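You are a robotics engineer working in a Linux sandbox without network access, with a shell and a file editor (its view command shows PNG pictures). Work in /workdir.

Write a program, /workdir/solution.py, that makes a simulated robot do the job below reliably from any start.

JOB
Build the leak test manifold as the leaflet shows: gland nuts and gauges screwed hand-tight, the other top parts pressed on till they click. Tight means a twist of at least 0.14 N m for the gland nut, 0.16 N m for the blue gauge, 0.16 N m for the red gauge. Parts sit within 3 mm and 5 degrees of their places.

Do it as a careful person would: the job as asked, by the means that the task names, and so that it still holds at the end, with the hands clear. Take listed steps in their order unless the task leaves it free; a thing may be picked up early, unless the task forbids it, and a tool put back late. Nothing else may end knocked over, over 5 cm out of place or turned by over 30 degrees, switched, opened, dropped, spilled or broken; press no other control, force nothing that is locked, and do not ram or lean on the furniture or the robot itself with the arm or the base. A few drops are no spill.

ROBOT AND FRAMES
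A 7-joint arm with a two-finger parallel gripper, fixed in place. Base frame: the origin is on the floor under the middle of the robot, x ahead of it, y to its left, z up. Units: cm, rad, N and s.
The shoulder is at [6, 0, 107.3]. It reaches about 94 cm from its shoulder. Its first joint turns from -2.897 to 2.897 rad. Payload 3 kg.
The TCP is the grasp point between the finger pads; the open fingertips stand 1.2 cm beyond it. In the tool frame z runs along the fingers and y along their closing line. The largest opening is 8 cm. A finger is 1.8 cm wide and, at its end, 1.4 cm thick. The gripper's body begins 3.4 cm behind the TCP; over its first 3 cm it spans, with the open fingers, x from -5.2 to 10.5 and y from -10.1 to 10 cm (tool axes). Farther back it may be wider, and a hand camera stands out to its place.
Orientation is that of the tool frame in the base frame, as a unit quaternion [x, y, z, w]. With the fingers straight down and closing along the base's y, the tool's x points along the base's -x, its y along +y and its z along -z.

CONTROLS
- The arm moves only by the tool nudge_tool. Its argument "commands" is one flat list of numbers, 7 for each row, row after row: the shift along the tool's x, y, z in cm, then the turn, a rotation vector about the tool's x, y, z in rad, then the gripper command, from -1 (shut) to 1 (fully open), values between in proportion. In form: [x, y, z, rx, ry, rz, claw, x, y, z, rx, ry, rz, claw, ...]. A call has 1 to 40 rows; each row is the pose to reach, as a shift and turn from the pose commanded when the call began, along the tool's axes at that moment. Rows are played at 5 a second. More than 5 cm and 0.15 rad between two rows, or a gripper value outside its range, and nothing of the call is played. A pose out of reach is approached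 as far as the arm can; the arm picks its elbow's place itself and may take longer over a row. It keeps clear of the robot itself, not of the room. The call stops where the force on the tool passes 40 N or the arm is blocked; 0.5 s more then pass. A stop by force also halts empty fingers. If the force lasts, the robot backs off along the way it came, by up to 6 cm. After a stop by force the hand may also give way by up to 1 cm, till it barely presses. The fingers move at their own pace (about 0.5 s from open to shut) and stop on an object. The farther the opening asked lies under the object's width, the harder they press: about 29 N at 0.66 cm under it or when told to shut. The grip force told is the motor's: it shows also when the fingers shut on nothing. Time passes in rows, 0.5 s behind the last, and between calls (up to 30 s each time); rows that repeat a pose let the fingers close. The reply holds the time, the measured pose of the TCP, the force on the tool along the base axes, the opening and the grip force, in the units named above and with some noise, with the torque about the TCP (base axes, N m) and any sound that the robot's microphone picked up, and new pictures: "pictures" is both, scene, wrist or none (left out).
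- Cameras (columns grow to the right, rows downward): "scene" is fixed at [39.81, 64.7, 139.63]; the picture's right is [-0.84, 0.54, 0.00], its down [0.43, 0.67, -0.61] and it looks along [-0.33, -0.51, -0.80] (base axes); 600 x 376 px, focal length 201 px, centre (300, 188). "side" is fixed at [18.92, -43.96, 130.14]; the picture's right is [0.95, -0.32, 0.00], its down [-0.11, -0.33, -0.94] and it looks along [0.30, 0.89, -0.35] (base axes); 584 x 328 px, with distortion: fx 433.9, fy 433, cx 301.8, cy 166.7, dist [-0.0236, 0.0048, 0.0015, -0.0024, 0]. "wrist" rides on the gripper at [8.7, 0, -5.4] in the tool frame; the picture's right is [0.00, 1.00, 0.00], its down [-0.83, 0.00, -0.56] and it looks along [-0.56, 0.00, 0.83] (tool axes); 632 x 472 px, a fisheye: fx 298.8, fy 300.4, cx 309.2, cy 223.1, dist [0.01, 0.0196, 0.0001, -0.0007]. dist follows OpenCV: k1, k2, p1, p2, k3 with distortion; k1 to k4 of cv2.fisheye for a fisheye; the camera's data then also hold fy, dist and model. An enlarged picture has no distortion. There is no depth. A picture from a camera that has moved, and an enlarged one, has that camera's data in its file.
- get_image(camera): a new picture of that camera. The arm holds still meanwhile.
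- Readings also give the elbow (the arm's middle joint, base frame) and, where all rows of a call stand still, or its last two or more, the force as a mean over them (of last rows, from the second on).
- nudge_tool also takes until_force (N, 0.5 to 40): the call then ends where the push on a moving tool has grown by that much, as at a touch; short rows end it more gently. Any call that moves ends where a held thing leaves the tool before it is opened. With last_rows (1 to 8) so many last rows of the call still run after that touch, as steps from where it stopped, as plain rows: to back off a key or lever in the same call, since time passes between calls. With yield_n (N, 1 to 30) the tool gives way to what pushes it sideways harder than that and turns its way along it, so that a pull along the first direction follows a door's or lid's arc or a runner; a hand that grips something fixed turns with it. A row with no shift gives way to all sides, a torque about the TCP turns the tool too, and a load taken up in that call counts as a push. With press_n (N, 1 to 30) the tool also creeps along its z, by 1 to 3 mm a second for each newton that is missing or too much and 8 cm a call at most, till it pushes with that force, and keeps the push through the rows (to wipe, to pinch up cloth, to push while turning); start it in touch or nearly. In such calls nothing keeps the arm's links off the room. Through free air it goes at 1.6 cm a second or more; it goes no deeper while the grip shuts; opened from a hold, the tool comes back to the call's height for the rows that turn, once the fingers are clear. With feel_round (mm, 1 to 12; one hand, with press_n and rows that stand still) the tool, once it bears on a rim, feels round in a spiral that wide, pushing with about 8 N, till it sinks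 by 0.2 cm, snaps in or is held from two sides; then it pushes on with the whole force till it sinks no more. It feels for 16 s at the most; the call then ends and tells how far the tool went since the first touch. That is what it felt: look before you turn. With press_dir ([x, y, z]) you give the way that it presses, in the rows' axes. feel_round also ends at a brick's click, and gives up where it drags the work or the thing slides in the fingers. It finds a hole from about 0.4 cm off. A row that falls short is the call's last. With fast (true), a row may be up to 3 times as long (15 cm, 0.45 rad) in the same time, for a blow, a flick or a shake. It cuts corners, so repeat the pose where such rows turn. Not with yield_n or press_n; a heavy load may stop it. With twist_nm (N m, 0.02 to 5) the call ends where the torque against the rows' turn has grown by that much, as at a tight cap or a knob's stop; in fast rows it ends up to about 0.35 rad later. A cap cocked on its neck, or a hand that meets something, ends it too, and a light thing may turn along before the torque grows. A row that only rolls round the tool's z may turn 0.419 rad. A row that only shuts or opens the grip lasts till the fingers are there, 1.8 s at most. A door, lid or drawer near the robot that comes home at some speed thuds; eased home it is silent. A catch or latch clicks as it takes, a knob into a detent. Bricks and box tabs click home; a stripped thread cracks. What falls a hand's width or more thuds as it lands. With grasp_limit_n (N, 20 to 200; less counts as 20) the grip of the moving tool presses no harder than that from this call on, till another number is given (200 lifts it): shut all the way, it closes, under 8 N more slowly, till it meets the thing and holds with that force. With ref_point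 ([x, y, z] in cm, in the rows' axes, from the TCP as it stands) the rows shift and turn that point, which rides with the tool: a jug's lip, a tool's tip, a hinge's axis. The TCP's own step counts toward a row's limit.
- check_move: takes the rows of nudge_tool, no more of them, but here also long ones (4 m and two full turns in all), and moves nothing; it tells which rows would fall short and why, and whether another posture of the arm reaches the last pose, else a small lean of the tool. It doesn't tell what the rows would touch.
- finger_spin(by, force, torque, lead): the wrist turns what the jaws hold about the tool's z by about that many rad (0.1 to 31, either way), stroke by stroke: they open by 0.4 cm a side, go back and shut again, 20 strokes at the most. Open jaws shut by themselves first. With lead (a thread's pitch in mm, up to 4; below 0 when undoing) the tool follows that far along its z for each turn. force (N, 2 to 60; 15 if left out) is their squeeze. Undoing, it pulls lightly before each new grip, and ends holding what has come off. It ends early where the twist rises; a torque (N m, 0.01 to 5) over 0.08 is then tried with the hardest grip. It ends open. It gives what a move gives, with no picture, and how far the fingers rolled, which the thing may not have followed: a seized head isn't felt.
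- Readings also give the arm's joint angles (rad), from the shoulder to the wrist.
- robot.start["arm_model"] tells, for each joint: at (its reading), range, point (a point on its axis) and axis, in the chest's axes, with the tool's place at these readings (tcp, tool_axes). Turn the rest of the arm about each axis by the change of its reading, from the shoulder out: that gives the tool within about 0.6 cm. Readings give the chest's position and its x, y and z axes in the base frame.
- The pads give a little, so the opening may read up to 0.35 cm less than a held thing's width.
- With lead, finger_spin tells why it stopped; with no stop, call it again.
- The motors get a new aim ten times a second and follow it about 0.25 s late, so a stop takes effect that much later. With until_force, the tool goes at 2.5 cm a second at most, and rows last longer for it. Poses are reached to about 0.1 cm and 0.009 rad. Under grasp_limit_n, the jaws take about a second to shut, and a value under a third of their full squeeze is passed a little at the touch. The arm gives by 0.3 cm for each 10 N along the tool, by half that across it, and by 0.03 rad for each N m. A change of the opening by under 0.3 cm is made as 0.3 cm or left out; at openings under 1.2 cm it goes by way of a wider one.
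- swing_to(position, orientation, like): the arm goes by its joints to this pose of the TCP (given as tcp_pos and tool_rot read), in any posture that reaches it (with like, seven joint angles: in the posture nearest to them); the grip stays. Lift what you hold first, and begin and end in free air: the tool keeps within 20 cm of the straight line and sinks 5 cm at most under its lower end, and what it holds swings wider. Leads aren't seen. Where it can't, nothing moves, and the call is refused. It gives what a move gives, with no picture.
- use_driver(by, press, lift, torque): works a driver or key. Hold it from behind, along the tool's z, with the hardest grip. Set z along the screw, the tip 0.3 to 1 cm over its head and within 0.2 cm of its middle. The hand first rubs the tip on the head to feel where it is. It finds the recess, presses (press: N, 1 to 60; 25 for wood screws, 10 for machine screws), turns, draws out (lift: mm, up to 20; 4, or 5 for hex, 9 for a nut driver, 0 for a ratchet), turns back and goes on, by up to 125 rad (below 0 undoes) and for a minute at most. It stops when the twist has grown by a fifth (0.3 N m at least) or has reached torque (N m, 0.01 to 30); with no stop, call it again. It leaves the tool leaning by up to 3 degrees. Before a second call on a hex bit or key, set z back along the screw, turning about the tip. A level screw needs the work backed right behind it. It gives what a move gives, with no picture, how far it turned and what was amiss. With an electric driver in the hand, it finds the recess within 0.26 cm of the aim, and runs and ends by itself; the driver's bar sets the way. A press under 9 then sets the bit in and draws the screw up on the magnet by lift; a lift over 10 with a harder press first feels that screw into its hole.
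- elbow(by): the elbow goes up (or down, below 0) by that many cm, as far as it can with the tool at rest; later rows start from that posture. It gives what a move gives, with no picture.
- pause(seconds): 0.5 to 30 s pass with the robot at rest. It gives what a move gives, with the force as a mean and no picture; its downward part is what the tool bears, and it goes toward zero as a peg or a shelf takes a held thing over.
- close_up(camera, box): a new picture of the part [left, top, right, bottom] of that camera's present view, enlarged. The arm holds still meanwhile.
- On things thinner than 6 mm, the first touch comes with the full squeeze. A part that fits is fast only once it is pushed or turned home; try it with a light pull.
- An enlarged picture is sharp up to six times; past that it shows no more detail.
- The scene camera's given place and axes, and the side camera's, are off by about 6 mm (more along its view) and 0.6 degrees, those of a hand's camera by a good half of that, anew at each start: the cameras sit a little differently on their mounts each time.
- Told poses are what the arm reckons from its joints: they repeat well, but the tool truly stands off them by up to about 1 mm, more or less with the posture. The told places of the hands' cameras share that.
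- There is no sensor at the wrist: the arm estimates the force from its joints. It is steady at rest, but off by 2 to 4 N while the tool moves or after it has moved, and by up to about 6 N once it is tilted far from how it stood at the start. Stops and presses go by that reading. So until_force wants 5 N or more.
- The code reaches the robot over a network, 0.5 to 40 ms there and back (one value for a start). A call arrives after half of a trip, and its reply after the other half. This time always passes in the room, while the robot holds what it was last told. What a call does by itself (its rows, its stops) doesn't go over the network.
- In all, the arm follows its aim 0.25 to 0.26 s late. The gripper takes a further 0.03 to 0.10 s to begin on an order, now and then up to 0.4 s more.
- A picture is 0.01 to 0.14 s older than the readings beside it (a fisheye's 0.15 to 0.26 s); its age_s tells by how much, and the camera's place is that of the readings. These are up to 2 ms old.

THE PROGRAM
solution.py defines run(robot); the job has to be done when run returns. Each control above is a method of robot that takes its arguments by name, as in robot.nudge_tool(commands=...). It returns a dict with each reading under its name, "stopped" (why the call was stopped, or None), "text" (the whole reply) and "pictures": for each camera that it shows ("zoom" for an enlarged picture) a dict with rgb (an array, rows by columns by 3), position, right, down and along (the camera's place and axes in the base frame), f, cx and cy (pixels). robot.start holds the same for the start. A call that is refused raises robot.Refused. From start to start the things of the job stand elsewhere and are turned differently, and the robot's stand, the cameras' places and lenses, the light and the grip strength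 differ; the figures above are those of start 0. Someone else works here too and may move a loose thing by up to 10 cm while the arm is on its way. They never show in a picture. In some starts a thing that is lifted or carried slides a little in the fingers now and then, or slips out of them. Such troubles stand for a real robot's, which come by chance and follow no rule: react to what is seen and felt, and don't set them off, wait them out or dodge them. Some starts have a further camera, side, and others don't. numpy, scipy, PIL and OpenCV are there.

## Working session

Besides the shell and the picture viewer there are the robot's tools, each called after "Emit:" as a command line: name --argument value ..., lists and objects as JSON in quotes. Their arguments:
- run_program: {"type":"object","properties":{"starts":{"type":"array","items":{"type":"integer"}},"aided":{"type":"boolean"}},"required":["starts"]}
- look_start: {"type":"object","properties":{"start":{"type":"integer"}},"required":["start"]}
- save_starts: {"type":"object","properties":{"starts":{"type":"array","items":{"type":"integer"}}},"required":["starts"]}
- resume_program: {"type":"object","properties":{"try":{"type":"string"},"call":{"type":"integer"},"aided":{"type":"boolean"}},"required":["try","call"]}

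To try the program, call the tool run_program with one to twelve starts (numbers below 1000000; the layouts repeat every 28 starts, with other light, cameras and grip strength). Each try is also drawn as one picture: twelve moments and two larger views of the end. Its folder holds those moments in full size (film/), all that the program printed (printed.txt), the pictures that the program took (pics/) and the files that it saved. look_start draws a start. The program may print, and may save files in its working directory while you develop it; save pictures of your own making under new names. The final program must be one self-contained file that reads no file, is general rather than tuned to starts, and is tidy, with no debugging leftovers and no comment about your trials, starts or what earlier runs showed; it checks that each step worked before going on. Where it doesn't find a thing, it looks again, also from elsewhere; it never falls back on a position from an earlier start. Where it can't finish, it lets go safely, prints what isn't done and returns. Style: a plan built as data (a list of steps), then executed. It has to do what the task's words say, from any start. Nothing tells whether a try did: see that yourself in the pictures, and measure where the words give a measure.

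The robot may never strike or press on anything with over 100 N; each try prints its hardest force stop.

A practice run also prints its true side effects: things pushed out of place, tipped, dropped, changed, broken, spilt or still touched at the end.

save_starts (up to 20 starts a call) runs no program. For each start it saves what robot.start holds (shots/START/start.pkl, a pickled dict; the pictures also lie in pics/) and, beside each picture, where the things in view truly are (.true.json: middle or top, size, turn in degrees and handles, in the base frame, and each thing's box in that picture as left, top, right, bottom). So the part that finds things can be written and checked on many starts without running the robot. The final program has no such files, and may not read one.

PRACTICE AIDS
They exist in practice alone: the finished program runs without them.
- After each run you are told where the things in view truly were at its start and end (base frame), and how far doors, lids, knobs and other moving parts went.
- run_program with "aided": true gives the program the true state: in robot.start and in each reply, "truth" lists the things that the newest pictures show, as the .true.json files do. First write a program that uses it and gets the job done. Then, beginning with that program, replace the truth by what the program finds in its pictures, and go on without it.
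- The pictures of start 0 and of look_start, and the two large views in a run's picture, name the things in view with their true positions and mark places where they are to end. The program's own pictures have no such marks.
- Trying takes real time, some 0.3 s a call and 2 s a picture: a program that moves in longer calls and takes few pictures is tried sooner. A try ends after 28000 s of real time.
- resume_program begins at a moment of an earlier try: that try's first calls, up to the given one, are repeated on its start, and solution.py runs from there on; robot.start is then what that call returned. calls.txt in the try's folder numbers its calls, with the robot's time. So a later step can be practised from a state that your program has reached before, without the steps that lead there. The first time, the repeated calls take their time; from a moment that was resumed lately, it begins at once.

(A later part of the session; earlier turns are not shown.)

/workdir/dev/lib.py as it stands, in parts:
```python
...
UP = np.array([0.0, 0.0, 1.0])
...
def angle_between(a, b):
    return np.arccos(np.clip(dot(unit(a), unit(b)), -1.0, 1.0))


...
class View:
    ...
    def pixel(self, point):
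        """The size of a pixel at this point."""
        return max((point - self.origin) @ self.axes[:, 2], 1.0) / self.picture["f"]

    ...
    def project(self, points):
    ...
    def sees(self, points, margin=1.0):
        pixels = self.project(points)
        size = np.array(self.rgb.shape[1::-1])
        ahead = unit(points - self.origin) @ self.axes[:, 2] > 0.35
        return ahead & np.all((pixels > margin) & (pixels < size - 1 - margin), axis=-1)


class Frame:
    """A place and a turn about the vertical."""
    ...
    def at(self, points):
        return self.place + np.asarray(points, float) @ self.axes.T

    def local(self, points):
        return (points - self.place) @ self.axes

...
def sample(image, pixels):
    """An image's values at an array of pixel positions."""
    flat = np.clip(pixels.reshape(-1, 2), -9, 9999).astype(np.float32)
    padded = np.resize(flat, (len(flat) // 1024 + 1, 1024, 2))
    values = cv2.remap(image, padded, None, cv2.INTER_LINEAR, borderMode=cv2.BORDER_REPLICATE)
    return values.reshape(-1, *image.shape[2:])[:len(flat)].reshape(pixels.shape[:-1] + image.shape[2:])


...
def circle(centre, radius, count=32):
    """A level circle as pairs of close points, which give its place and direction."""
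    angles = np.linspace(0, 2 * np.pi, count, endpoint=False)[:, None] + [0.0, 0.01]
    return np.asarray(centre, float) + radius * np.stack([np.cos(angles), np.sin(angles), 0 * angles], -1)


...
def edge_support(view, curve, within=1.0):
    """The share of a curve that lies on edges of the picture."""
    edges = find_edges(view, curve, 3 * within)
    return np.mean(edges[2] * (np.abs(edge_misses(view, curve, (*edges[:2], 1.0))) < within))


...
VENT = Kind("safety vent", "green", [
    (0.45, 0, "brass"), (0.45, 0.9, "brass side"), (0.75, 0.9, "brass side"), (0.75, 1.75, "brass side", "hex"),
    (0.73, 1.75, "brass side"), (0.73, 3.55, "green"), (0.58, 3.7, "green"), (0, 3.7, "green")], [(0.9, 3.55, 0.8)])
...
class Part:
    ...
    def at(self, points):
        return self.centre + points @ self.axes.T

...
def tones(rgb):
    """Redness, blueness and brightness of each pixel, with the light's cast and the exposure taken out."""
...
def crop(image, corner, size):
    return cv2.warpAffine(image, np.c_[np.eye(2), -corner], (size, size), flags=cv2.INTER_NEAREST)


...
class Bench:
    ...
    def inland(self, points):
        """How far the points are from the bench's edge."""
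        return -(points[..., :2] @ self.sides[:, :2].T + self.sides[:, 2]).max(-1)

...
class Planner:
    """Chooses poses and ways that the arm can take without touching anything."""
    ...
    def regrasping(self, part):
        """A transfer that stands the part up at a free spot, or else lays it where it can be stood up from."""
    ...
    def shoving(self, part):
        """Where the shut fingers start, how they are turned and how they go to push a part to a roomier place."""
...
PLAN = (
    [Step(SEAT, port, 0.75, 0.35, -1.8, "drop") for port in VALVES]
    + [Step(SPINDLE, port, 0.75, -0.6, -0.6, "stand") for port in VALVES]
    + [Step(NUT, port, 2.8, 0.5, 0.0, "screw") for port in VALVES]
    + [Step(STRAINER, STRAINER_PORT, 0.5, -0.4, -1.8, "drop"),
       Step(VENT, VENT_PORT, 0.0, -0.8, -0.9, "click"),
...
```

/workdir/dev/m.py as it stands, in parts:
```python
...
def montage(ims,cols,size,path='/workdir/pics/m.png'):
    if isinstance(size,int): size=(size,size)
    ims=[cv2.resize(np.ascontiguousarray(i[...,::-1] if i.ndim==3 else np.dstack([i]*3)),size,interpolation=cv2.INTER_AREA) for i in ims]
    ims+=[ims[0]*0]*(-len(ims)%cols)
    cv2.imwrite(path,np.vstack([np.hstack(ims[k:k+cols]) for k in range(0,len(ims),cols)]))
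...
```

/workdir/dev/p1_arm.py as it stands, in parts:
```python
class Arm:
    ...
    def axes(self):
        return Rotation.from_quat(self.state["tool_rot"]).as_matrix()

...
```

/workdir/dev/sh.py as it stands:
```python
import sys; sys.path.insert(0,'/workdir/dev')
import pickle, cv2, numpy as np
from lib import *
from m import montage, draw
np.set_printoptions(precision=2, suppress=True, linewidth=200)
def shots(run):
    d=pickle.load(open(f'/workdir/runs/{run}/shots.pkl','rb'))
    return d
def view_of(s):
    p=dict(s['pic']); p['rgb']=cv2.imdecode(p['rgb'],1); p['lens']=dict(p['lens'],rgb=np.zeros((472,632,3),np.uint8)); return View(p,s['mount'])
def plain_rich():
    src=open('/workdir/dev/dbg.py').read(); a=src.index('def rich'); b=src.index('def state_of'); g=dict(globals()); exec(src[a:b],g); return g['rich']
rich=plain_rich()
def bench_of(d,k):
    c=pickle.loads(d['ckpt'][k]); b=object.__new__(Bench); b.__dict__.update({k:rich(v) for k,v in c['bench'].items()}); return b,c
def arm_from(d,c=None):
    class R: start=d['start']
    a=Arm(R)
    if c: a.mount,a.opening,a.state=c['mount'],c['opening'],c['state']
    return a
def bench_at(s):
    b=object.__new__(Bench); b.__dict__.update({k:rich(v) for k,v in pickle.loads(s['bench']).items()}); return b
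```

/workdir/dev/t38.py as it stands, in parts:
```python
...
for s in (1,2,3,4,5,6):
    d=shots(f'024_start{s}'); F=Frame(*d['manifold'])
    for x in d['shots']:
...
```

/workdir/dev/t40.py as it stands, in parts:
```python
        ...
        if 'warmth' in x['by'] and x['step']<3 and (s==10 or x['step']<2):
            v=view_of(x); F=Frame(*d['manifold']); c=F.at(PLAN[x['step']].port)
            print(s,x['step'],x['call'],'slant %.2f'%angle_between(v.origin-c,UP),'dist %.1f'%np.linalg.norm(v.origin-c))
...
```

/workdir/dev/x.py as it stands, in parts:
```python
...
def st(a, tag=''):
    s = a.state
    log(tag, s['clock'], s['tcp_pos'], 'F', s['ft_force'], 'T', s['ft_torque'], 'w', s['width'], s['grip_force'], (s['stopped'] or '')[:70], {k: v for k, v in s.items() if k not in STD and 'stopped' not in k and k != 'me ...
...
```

View /workdir/pics/m.png

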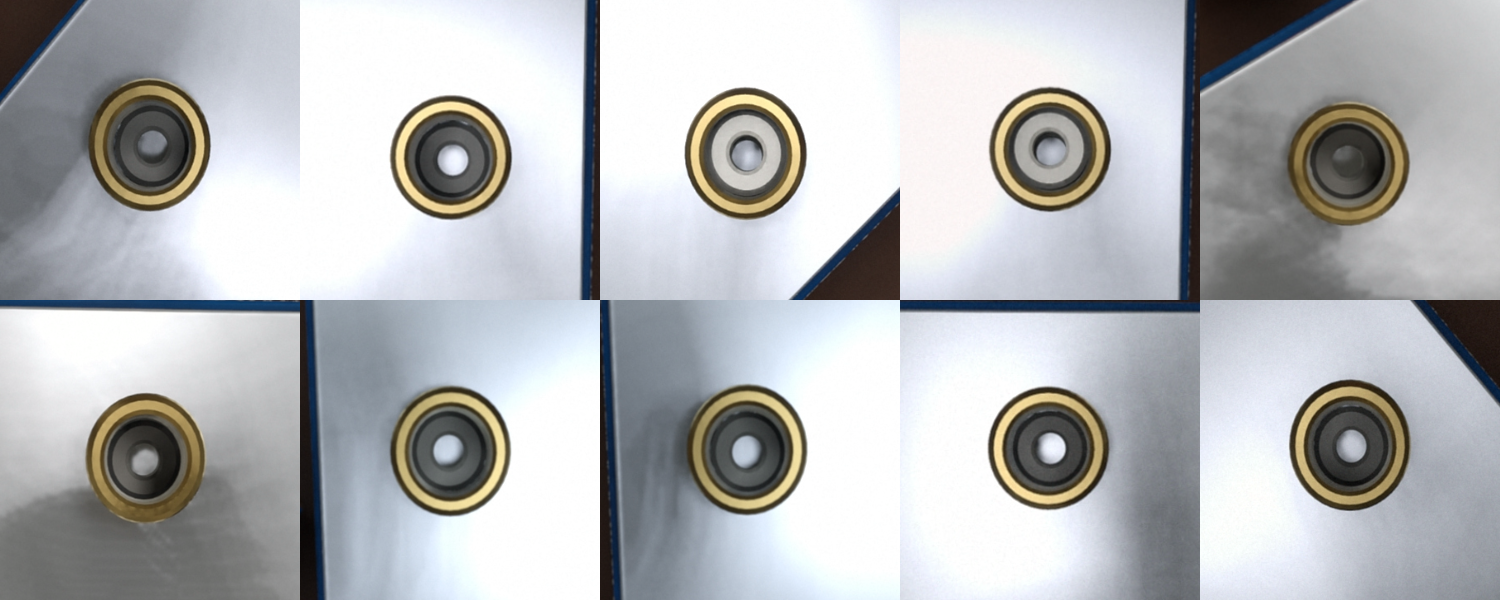

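```bash
cd /workdir && cat > dev/t41.py <<'EOF'
from sh import *
import glob
def stat(v,F,st):
    t=tones(v.shade-12); px=lambda rs,h:v.project(F.at(np.vstack([circle([*st.port[:2],h],r)[:,0] for r in rs])))
    a,c=np.median(sample(t,px((.42,.47,.52),-.6)),0),np.median(sample(t,px((.05,.1,.15),-.9)),0)
    p=px((1.3,1.6,1.9,2.2,2.35),0); ok=sample(v.rgb,p).max(-1)<245; b=np.median(sample(t,p)[ok],0) if ok.sum()>5 else np.full(3,np.nan)
    sup=max(edge_support(v,F.at(circle([st.port[0]+dx,st.port[1]+dy,-.6],r)),0.035/v.pixel(F.place)) for dx in np.arange(-.12,.13,.04) for dy in np.arange(-.12,.13,.04) for r in (.31,))
    return np.r_[a[0]-a[1]-b[0]+b[1],ok.mean(),c[2]-a[2],sup,a[2]]
R={}; ims=[]
def add(tag,x,F):
    v=view_of(x); st=PLAN[x['step']]; R.setdefault(tag,[]).append(stat(v,F,st)); c=F.at(st.port)
    if tag=='empty':
        p=v.project(c).astype(int); r=int(1.8/v.pixel(c)); ims.append(crop(v.rgb,p-r,2*r))
for s in (1,2,3,4,5,6):
    d=shots(f'024_start{s}'); F=Frame(*d['manifold'])
    for x in d['shots']:
        if x.get('tag') and x['step'] in (0,1,2): add(x['tag'],x,F)
for f in sorted(glob.glob('/workdir/runs/026_*')):
    d=shots(f.split('/')[-1]); F=Frame(*d['manifold'])
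    for x in d['shots']:
        if 'warmth' in x['by'] and x['step']<3: add('in26',x,F)
for k,v in R.items(): print(k); print(np.array(v).T)
if ims: montage(ims,6,220)
EOF
rm -f pics/m.png; cd dev && python3 t41.py
```

```text
before
[[-0.   -0.   -0.01 -0.   -0.01 -0.01  0.01 -0.02 -0.02 -0.   -0.01 -0.   -0.01 -0.   -0.01 -0.02 -0.   -0.  ]
 [ 0.36  0.92  1.    0.53  1.    1.    0.36  0.54  0.64  0.45  0.76  0.57  1.    0.99  1.    1.    0.62  0.71]
 [ 0.07  0.18  0.11  0.09  0.07  0.14  0.04  0.1   0.09  0.09  0.09  0.08  0.14  0.07  0.3   0.06  0.07  0.04]
 [ 0.3   0.29  0.14  0.04  0.07  0.07  0.03  0.11  0.09  0.15  0.08  0.04  0.3   0.05  0.31  0.05  0.03  0.04]
 [ 5.72  4.85  5.21  5.74  4.4   4.43  5.62  5.24  5.37  5.72  5.31  5.76  5.82  5.7   4.86  5.77  5.63  5.67]]
after
[[ 0.09  0.1   0.1   0.09  0.09  0.09  0.07  0.08  0.08  0.11  0.11  0.11  0.1   0.1   0.11  0.08  0.08  0.11]
 [ 0.81  0.82  1.    1.    1.    0.81  0.55  0.69  0.72  0.94  0.31  0.58  1.    0.93  1.    0.44  0.58  0.9 ]
 [ 0.28 -0.08  0.72  0.12  0.39  0.95  1.17  0.63  0.38  0.66  0.99  0.95  1.04  1.2   0.98  0.94  1.02  1.  ]
 [ 0.7   0.7   0.78  0.85  0.82  0.72  0.74  0.84  0.8   0.82  0.56  0.53  0.69  0.73  0.65  0.69  0.66  0.69]
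 [ 4.48  4.7   4.61  4.09  3.9   4.37  4.35  4.74  4.68  4.62  4.74  4.83  4.79  4.02  4.    4.85  4.62  4.01]]
in26
[[ 0.08  0.05  0.1   0.1   0.07  0.08  0.08  0.1   0.1   0.11  0.08  0.08  0.08  0.11  0.1   0.11  0.08  0.08  0.07  0.09  0.08  0.07  0.08  0.09  0.08]
 [ 0.78  0.19  0.17  0.51  0.45  0.75  0.93  0.86  0.87  0.94  0.83  0.75  0.79  1.    0.86  1.    0.55  0.59  0.51  0.81  0.86  1.    0.82  0.97  0.63]
 [ 0.47  0.94 -0.16  0.05  1.13  1.02  1.09  0.46  0.62  0.58  0.99  1.22  1.06  0.39  0.89  0.87  0.83  0.84  0.71  0.29  1.12  0.77  0.66  0.88  0.79]
 [ 0.81  0.53  0.9   0.94  0.72  0.56  0.59  0.61  0.86  0.8   0.72  0.87  0.46  0.38  0.74  0.59  0.67  0.7   0.69  0.5   0.78  0.56  0.62  0.54  0.78]
 [ 4.67  4.56  5.42  5.43  4.65  4.73  4.37  4.58  4.68  4.78  4.    3.99  3.96  4.13  3.87  4.84  4.92  4.95  4.89  4.47  4.26  4.8   4.64  3.91  4.83]]
```

```bash
cd /workdir && cat > dev/t42.py <<'EOF'
from sh import *
d=shots('026_start5'); F=Frame(*d['manifold']); ims=[]
for x in d['shots']:
    if x['step']==6 and 235<x['call']<282:
        v=view_of(x); print(x['call'],x['by'][-3:],[(t['name'],t['centre'],t['tilt']) for t in x['truth'] if t['name']=='gland nut'])
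        c=F.at([-27.7,-10,-3.7]) if x['call']<260 else F.at([-9,-2.8,1.5])
        if v.sees(c):
            p=v.project(c).astype(int); r=int(3/v.pixel(c)); ims.append(crop(v.rgb,p-r,2*r))
montage(ims,4,350)
EOF
rm -f pics/m.png; cd dev && python3 t42.py
```

```text
239 ['seek_lost', 'scan', 'zoom'] []
241 ['find', 'inspect', 'zoom'] []
243 ['find', 'inspect', 'zoom'] []
245 ['find', 'inspect', 'zoom'] []
271 ['seek_lost', 'scan', 'zoom'] []
273 ['seek_lost', 'scan', 'zoom'] []
275 ['seek_lost', 'scan', 'zoom'] []
277 ['seek_lost', 'scan', 'zoom'] []
279 ['seek_lost', 'scan', 'zoom'] []
281 ['find', 'inspect', 'zoom'] []
```

View /workdir/pics/m.png

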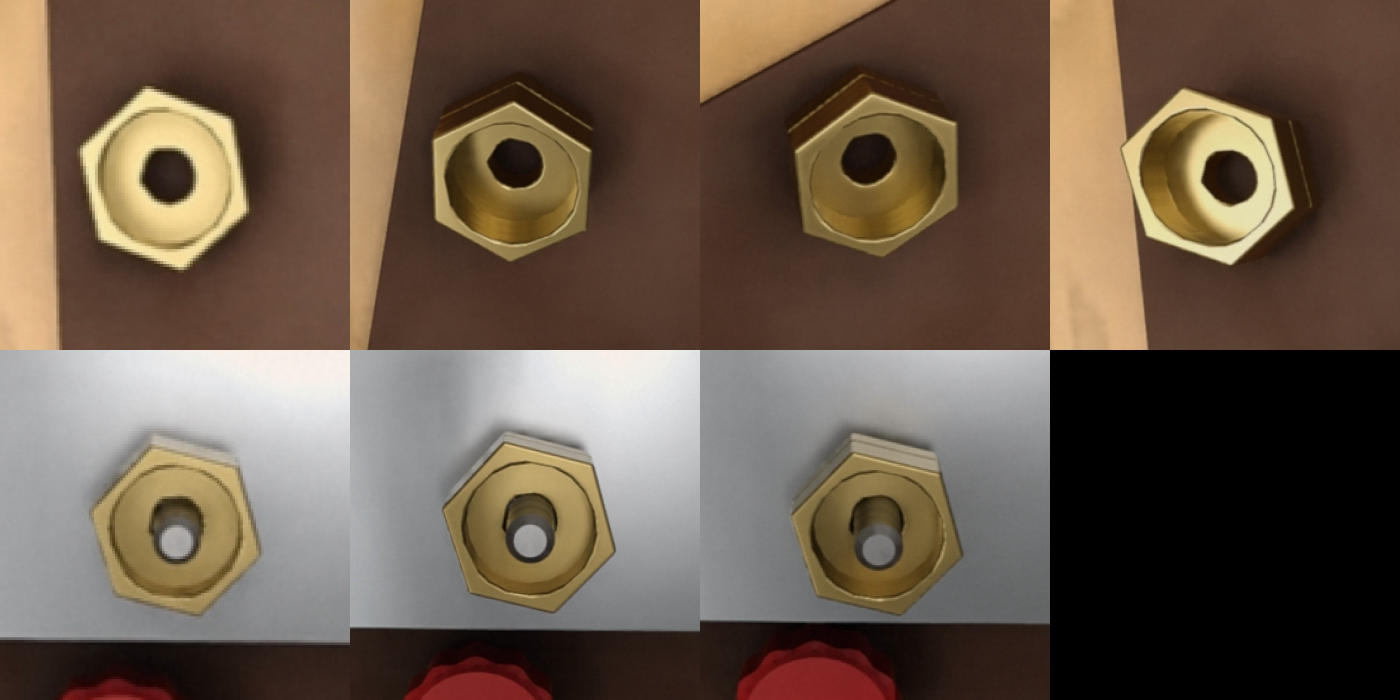

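```bash
cd /workdir && sed -n '/== 10 /,$p' runs/026_start12/log.txt | cut -c1-200 | head -12; grep -n -A8 "make_room" runs/026_start12/log.txt | cut -c1-200 | head -24; head -3 runs/026_start12/log.txt | cut -c1-400; cat > dev/t43.py <<'EOF'
from sh import *
d=shots('026_start12'); F=Frame(*d['manifold'])
ims=[view_of(x).rgb for x in d['shots'] if x['step']==10][:2]+[view_of(x).rgb for x in d['shots'] if x['step']==-1][1:4:2]
montage(ims,4,400)
b,c=bench_of(d,10); a=arm_from(d,c); P=Planner(a,b)
print('shoulder',F.local(a.shoulder))
for p in b.loose: print(p.kind.name,F.local(p.centre),p.axes[:,2]@F.axes)
EOF
rm -f pics/m.png; cd dev && python3 t43.py
```

```text
== 10 safety vent call 286 clock 698.1 real 873
  make_room
  inspect safety vent [12.5 -7.1] z84.95 tilt 88 q0.74 moved 0.0  err [ 0.03 -0.04  0.05] tilt 90
  shove
  !! no way to get at the safety vent
  recover
  inspect safety vent [12.5 -7.1] z84.95 tilt 88 q0.64 moved 0.0  err [ 0.08 -0.05  0.05] tilt 90
  shove
  !! no way to get at the safety vent
  recover
  inspect safety vent [12.6 -7.1] z84.95 tilt 87 q0.70 moved 0.1  err [-0.02 -0.11  0.05] tilt 90
  shove
40:  make_room
41-  inspect valve spindle [  8.7 -10.2] z85.90 tilt 1 q0.51 moved 0.1  err [0.   0.01 0.  ] tilt 0
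42-  pick pitch 0 lean 0 cost 0.4 w 0.78 held [0.   0.   1.45] 
43-     #108 nudge until_f=10.0 [58.4, -18.54, 87.35] F [2.7, -1.0, 0.1] w 2.01  
44-     #111 nudge [58.38, -18.52, 87.35] F [2.9, -0.4, -0.2] w 0.68  
45-  insert
46-     #115 nudge until_f=10.0 [76.11, -11.12, 92.92] F [3.8, 0.1, 0.4] w 0.68  
47-     #118 nudge until_f=7.0 [76.12, -11.13, 91.14] F [2.0, -0.7, 0.5] w 0.68 row 16: TOUCH 
48-  stand
--
125:  make_room
126-  inspect safety vent [12.5 -7.1] z84.95 tilt 88 q0.74 moved 0.0  err [ 0.03 -0.04  0.05] tilt 90
127-  shove
128-  !! no way to get at the safety vent
129-  recover
130-  inspect safety vent [12.5 -7.1] z84.95 tilt 88 q0.64 moved 0.0  err [ 0.08 -0.05  0.05] tilt 90
131-  shove
132-  !! no way to get at the safety vent
133-  recover
match 0.66 [ 0.3 -0.8  1.2]
match 0.25 [ 0.3 -0.8  1.2]
bearings [-0.04  0.18  1.21  0.    0.   -0.  ] [ 71.77 -19.44  88.6 ] 3.935 37 [('sight ring', '[-11.3 -24.9] z85.66 tilt 90 q0.26'), ('sight ring', '[  6.8 -26. ] z84.70 tilt 179 q0.24'), ('sight ring', '[ 21.8 -28.3] z85.66 tilt 90 q0.23'), ('gauze strainer', '[ -7.  -25.2] z84.90 tilt 90 q0.23'), ('gauze strainer', '[ -4.1 -25.2] z84.90 tilt 90 q0.21'), ('gauze strainer', '[ 11.4 -25.4] z84.90 
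shoulder [ 32.29 -60.48  18.7 ]
yellow handwheel [ 25.05 -18.42  -3.37] [-0.  0.  1.]
blue handwheel [  2.38 -13.74  -3.38] [-0.    0.01  1.  ]
red handwheel [ 13.5  -20.24  -3.37] [-0.01  0.03  1.  ]
red coupler [-23.09   0.34  -3.05] [ 0.37  0.93 -0.  ]
sight ring [-13.27 -12.11  -3.7 ] [ 0.   -0.01  1.  ]
blue coupler [-21.1  -17.55  -3.2 ] [ 0.96 -0.29  0.02]
safety vent [12.45 -7.1  -3.65] [1.   0.03 0.04]
valve spindle [  0.13 -26.31  -3.95] [-0.96  0.25 -0.14]
sight ring [ 26.4  -27.29  -2.94] [ 0.36 -0.93 -0.01]
red gauge [17.38 -9.29 -2.46] [0.71 0.09 0.69]
valve spindle [ -1.9  -26.65  -2.9 ] [0.02 0.03 1.  ]
sight ring [ 29.96 -27.09  -2.94] [ 0.04 -1.    0.01]
gauze strainer [-17.19 -24.69  -3.7 ] [ 1.    0.01 -0.  ]
gauze strainer [ -5.12 -27.3   -3.7 ] [ 1.  0. -0.]
gauze strainer [-14.56 -24.69  -3.7 ] [1.   0.03 0.  ]
gauze strainer [-19.66 -24.7   -3.7 ] [-1.   -0.01  0.  ]
gauze strainer [-22.09 -24.7   -3.7 ] [-1. -0. -0.]
blue gauge [24.46  1.57 -1.52] [ 0.   -0.02  1.  ]
gauze strainer [ 37.79 -25.16  -3.7 ] [-1.   -0.03 -0.  ]
sight ring [  9.87 -27.56  -2.94] [-0.99  0.15  0.  ]
gland nut [ 16.61 -28.55  -3.3 ] [-1. -0. -0.]
sight ring [  5.8  -28.42  -2.94] [ 1.   -0.01  0.  ]
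valve spindle [ -0.52 -24.94  -3.95] [-0.99  0.11 -0.13]
sight ring [ 19.31 -28.72  -3.9 ] [-0.    0.02 -1.  ]
sight ring [-11.29 -24.87  -2.94] [ 0.33 -0.94 -0.01]
sight ring [ 23.11 -28.75  -3.9 ] [-0.    0.01 -1.  ]
valve spindle [  0.35 -27.56  -3.95] [ 0.97 -0.21 -0.13]
gauze strainer [ -6.95 -25.23  -3.7 ] [ 0.85 -0.53 -0.  ]
sight ring [ 35.74 -26.35  -3.9 ] [-0.01 -0.   -1.  ]
sight ring [ 13.84 -28.59  -3.9 ] [ 0.  0. -1.]
valve spindle [ 22.21 -30.47  -3.95] [-0.94  0.31 -0.12]
gauze strainer [  2.31 -27.3   -3.7 ] [ 1.   -0.06  0.01]
```

View /workdir/pics/m.png

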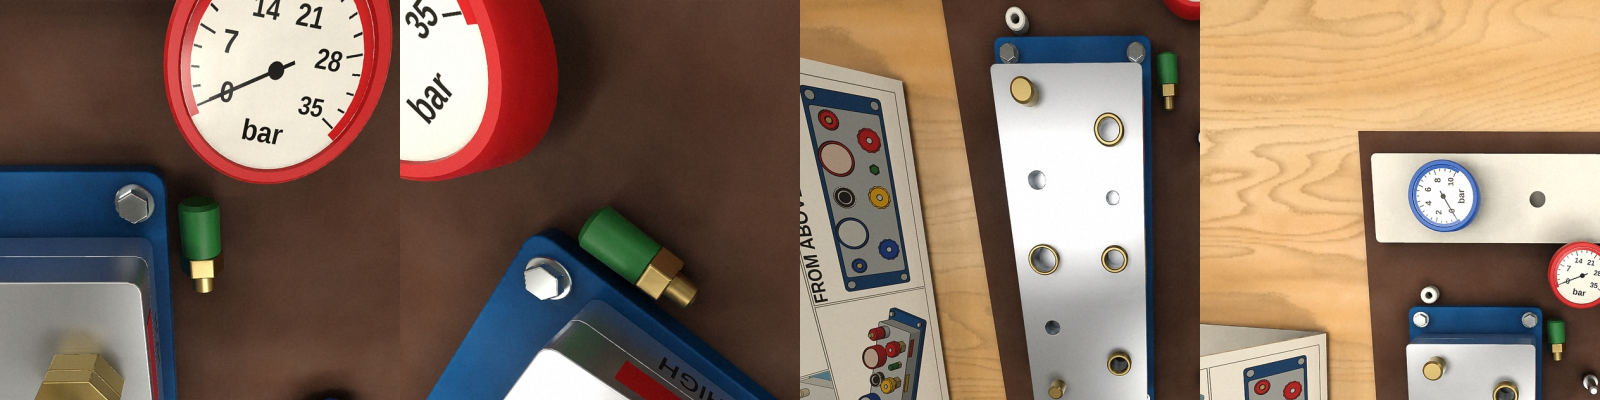

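```bash
cd /workdir && grep -h "^bearings" runs/026_*/log.txt | sed 's/.*\] [0-9.]* \([0-9]*\) \[/\1 [/' | cut -c1-330; cat > dev/t43.py <<'EOF'
from sh import *
import time,glob
d=shots('026_start12'); F=Frame(*d['manifold'])
for k in (3,10):
  for drop in ((),('gauge',)):
    b,c=bench_of(d,k); a=arm_from(d,c); P=Planner(a,b)
    b.loose=[p for p in b.loose if F.local(p.centre)[1]>-23 and not any(n in p.kind.name for n in drop)]
    v=next(p for p in b.loose if p.kind is VENT); t=time.time(); m=P.regrasping(v); s=P.shoving(v)
    print(k,drop,m and (m.cost,np.degrees(m.grip.pitch)),s and (F.local(s[0]),s[2]@F.axes,np.degrees(angle_between(s[1][:,2],-UP))),time.time()-t)
print(b.inland(F.at([[u,v,0] for u in (-20,0,20) for v in (-22,-26,-30)])))
fs=sorted(glob.glob('/workdir/runs/026_start12/pics/*wrist.png'))[:4]; print(fs)
montage([cv2.imread(f)[...,::-1] for f in fs[1:]],3,(560,420))
EOF
rm -f pics/m.png; cd dev && python3 t43.py
```

```text
19 [('sight ring', '[0.8 7.5] z84.90 tilt 179 q0.29'), ('valve spindle', '[33.9  8. ] z84.65 tilt 98 q0.20')] lacking [('valve spindle', 1), ('gland nut', 1), ('gauze strainer', -1)] shoulder [ 21.31 -55.24  18.71]
20 [('gland nut', '[-29.9 -18.1] z85.50 tilt 88 q0.18'), ('gauze strainer', '[20.  -1.4] z85.10 tilt 91 q0.16')] lacking [('gland nut', 1)] shoulder [-58.82 -13.46  18.71]
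37 [('sight ring', '[-11.3 -24.9] z85.66 tilt 90 q0.26'), ('sight ring', '[  6.8 -26. ] z84.70 tilt 179 q0.24'), ('sight ring', '[ 21.8 -28.3] z85.66 tilt 90 q0.23'), ('gauze strainer', '[ -7.  -25.2] z84.90 tilt 90 q0.23'), ('gauze strainer', '[ -4.1 -25.2] z84.90 tilt 90 q0.21'), ('gauze strainer', '[ 11.4 -25.4] z84.90 tilt 8
19 [] lacking [] shoulder [ 31.09 -53.96  18.7 ]
19 [('red gauge', '[24.5 -5.2] z87.08 tilt 0 q0.24')] lacking [('valve seat', -1), ('valve spindle', 1), ('red gauge', 1)] shoulder [ 37.04 -53.41  18.71]
19 [] lacking [] shoulder [-27.4  -59.33  18.7 ]
19 [] lacking [] shoulder [ 41.85 -53.66  18.74]
19 [] lacking [] shoulder [ 36.38 -55.16  18.7 ]
3 () None None 2.7537198066711426
3 ('gauge',) (np.float64(8.138072313815858), np.float64(90.0)) (array([ 8.65, -7.23, -3.  ]), array([ 5.  , -0.04,  0.  ]), np.float64(0.0)) 1.9020922183990479
10 () None None 2.9994072914123535
10 ('gauge',) None (array([ 8.58, -7.07, -3.  ]), array([ 5.  , -0.04,  0.  ]), np.float64(0.0)) 2.623502016067505
[ 3.88 -0.09 -4.06  6.22  2.25 -1.72  8.57  4.6   0.62]
['/workdir/runs/026_start12/pics/000_wrist.png', '/workdir/runs/026_start12/pics/002_wrist.png', '/workdir/runs/026_start12/pics/007_wrist.png', '/workdir/runs/026_start12/pics/013_wrist.png']
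```

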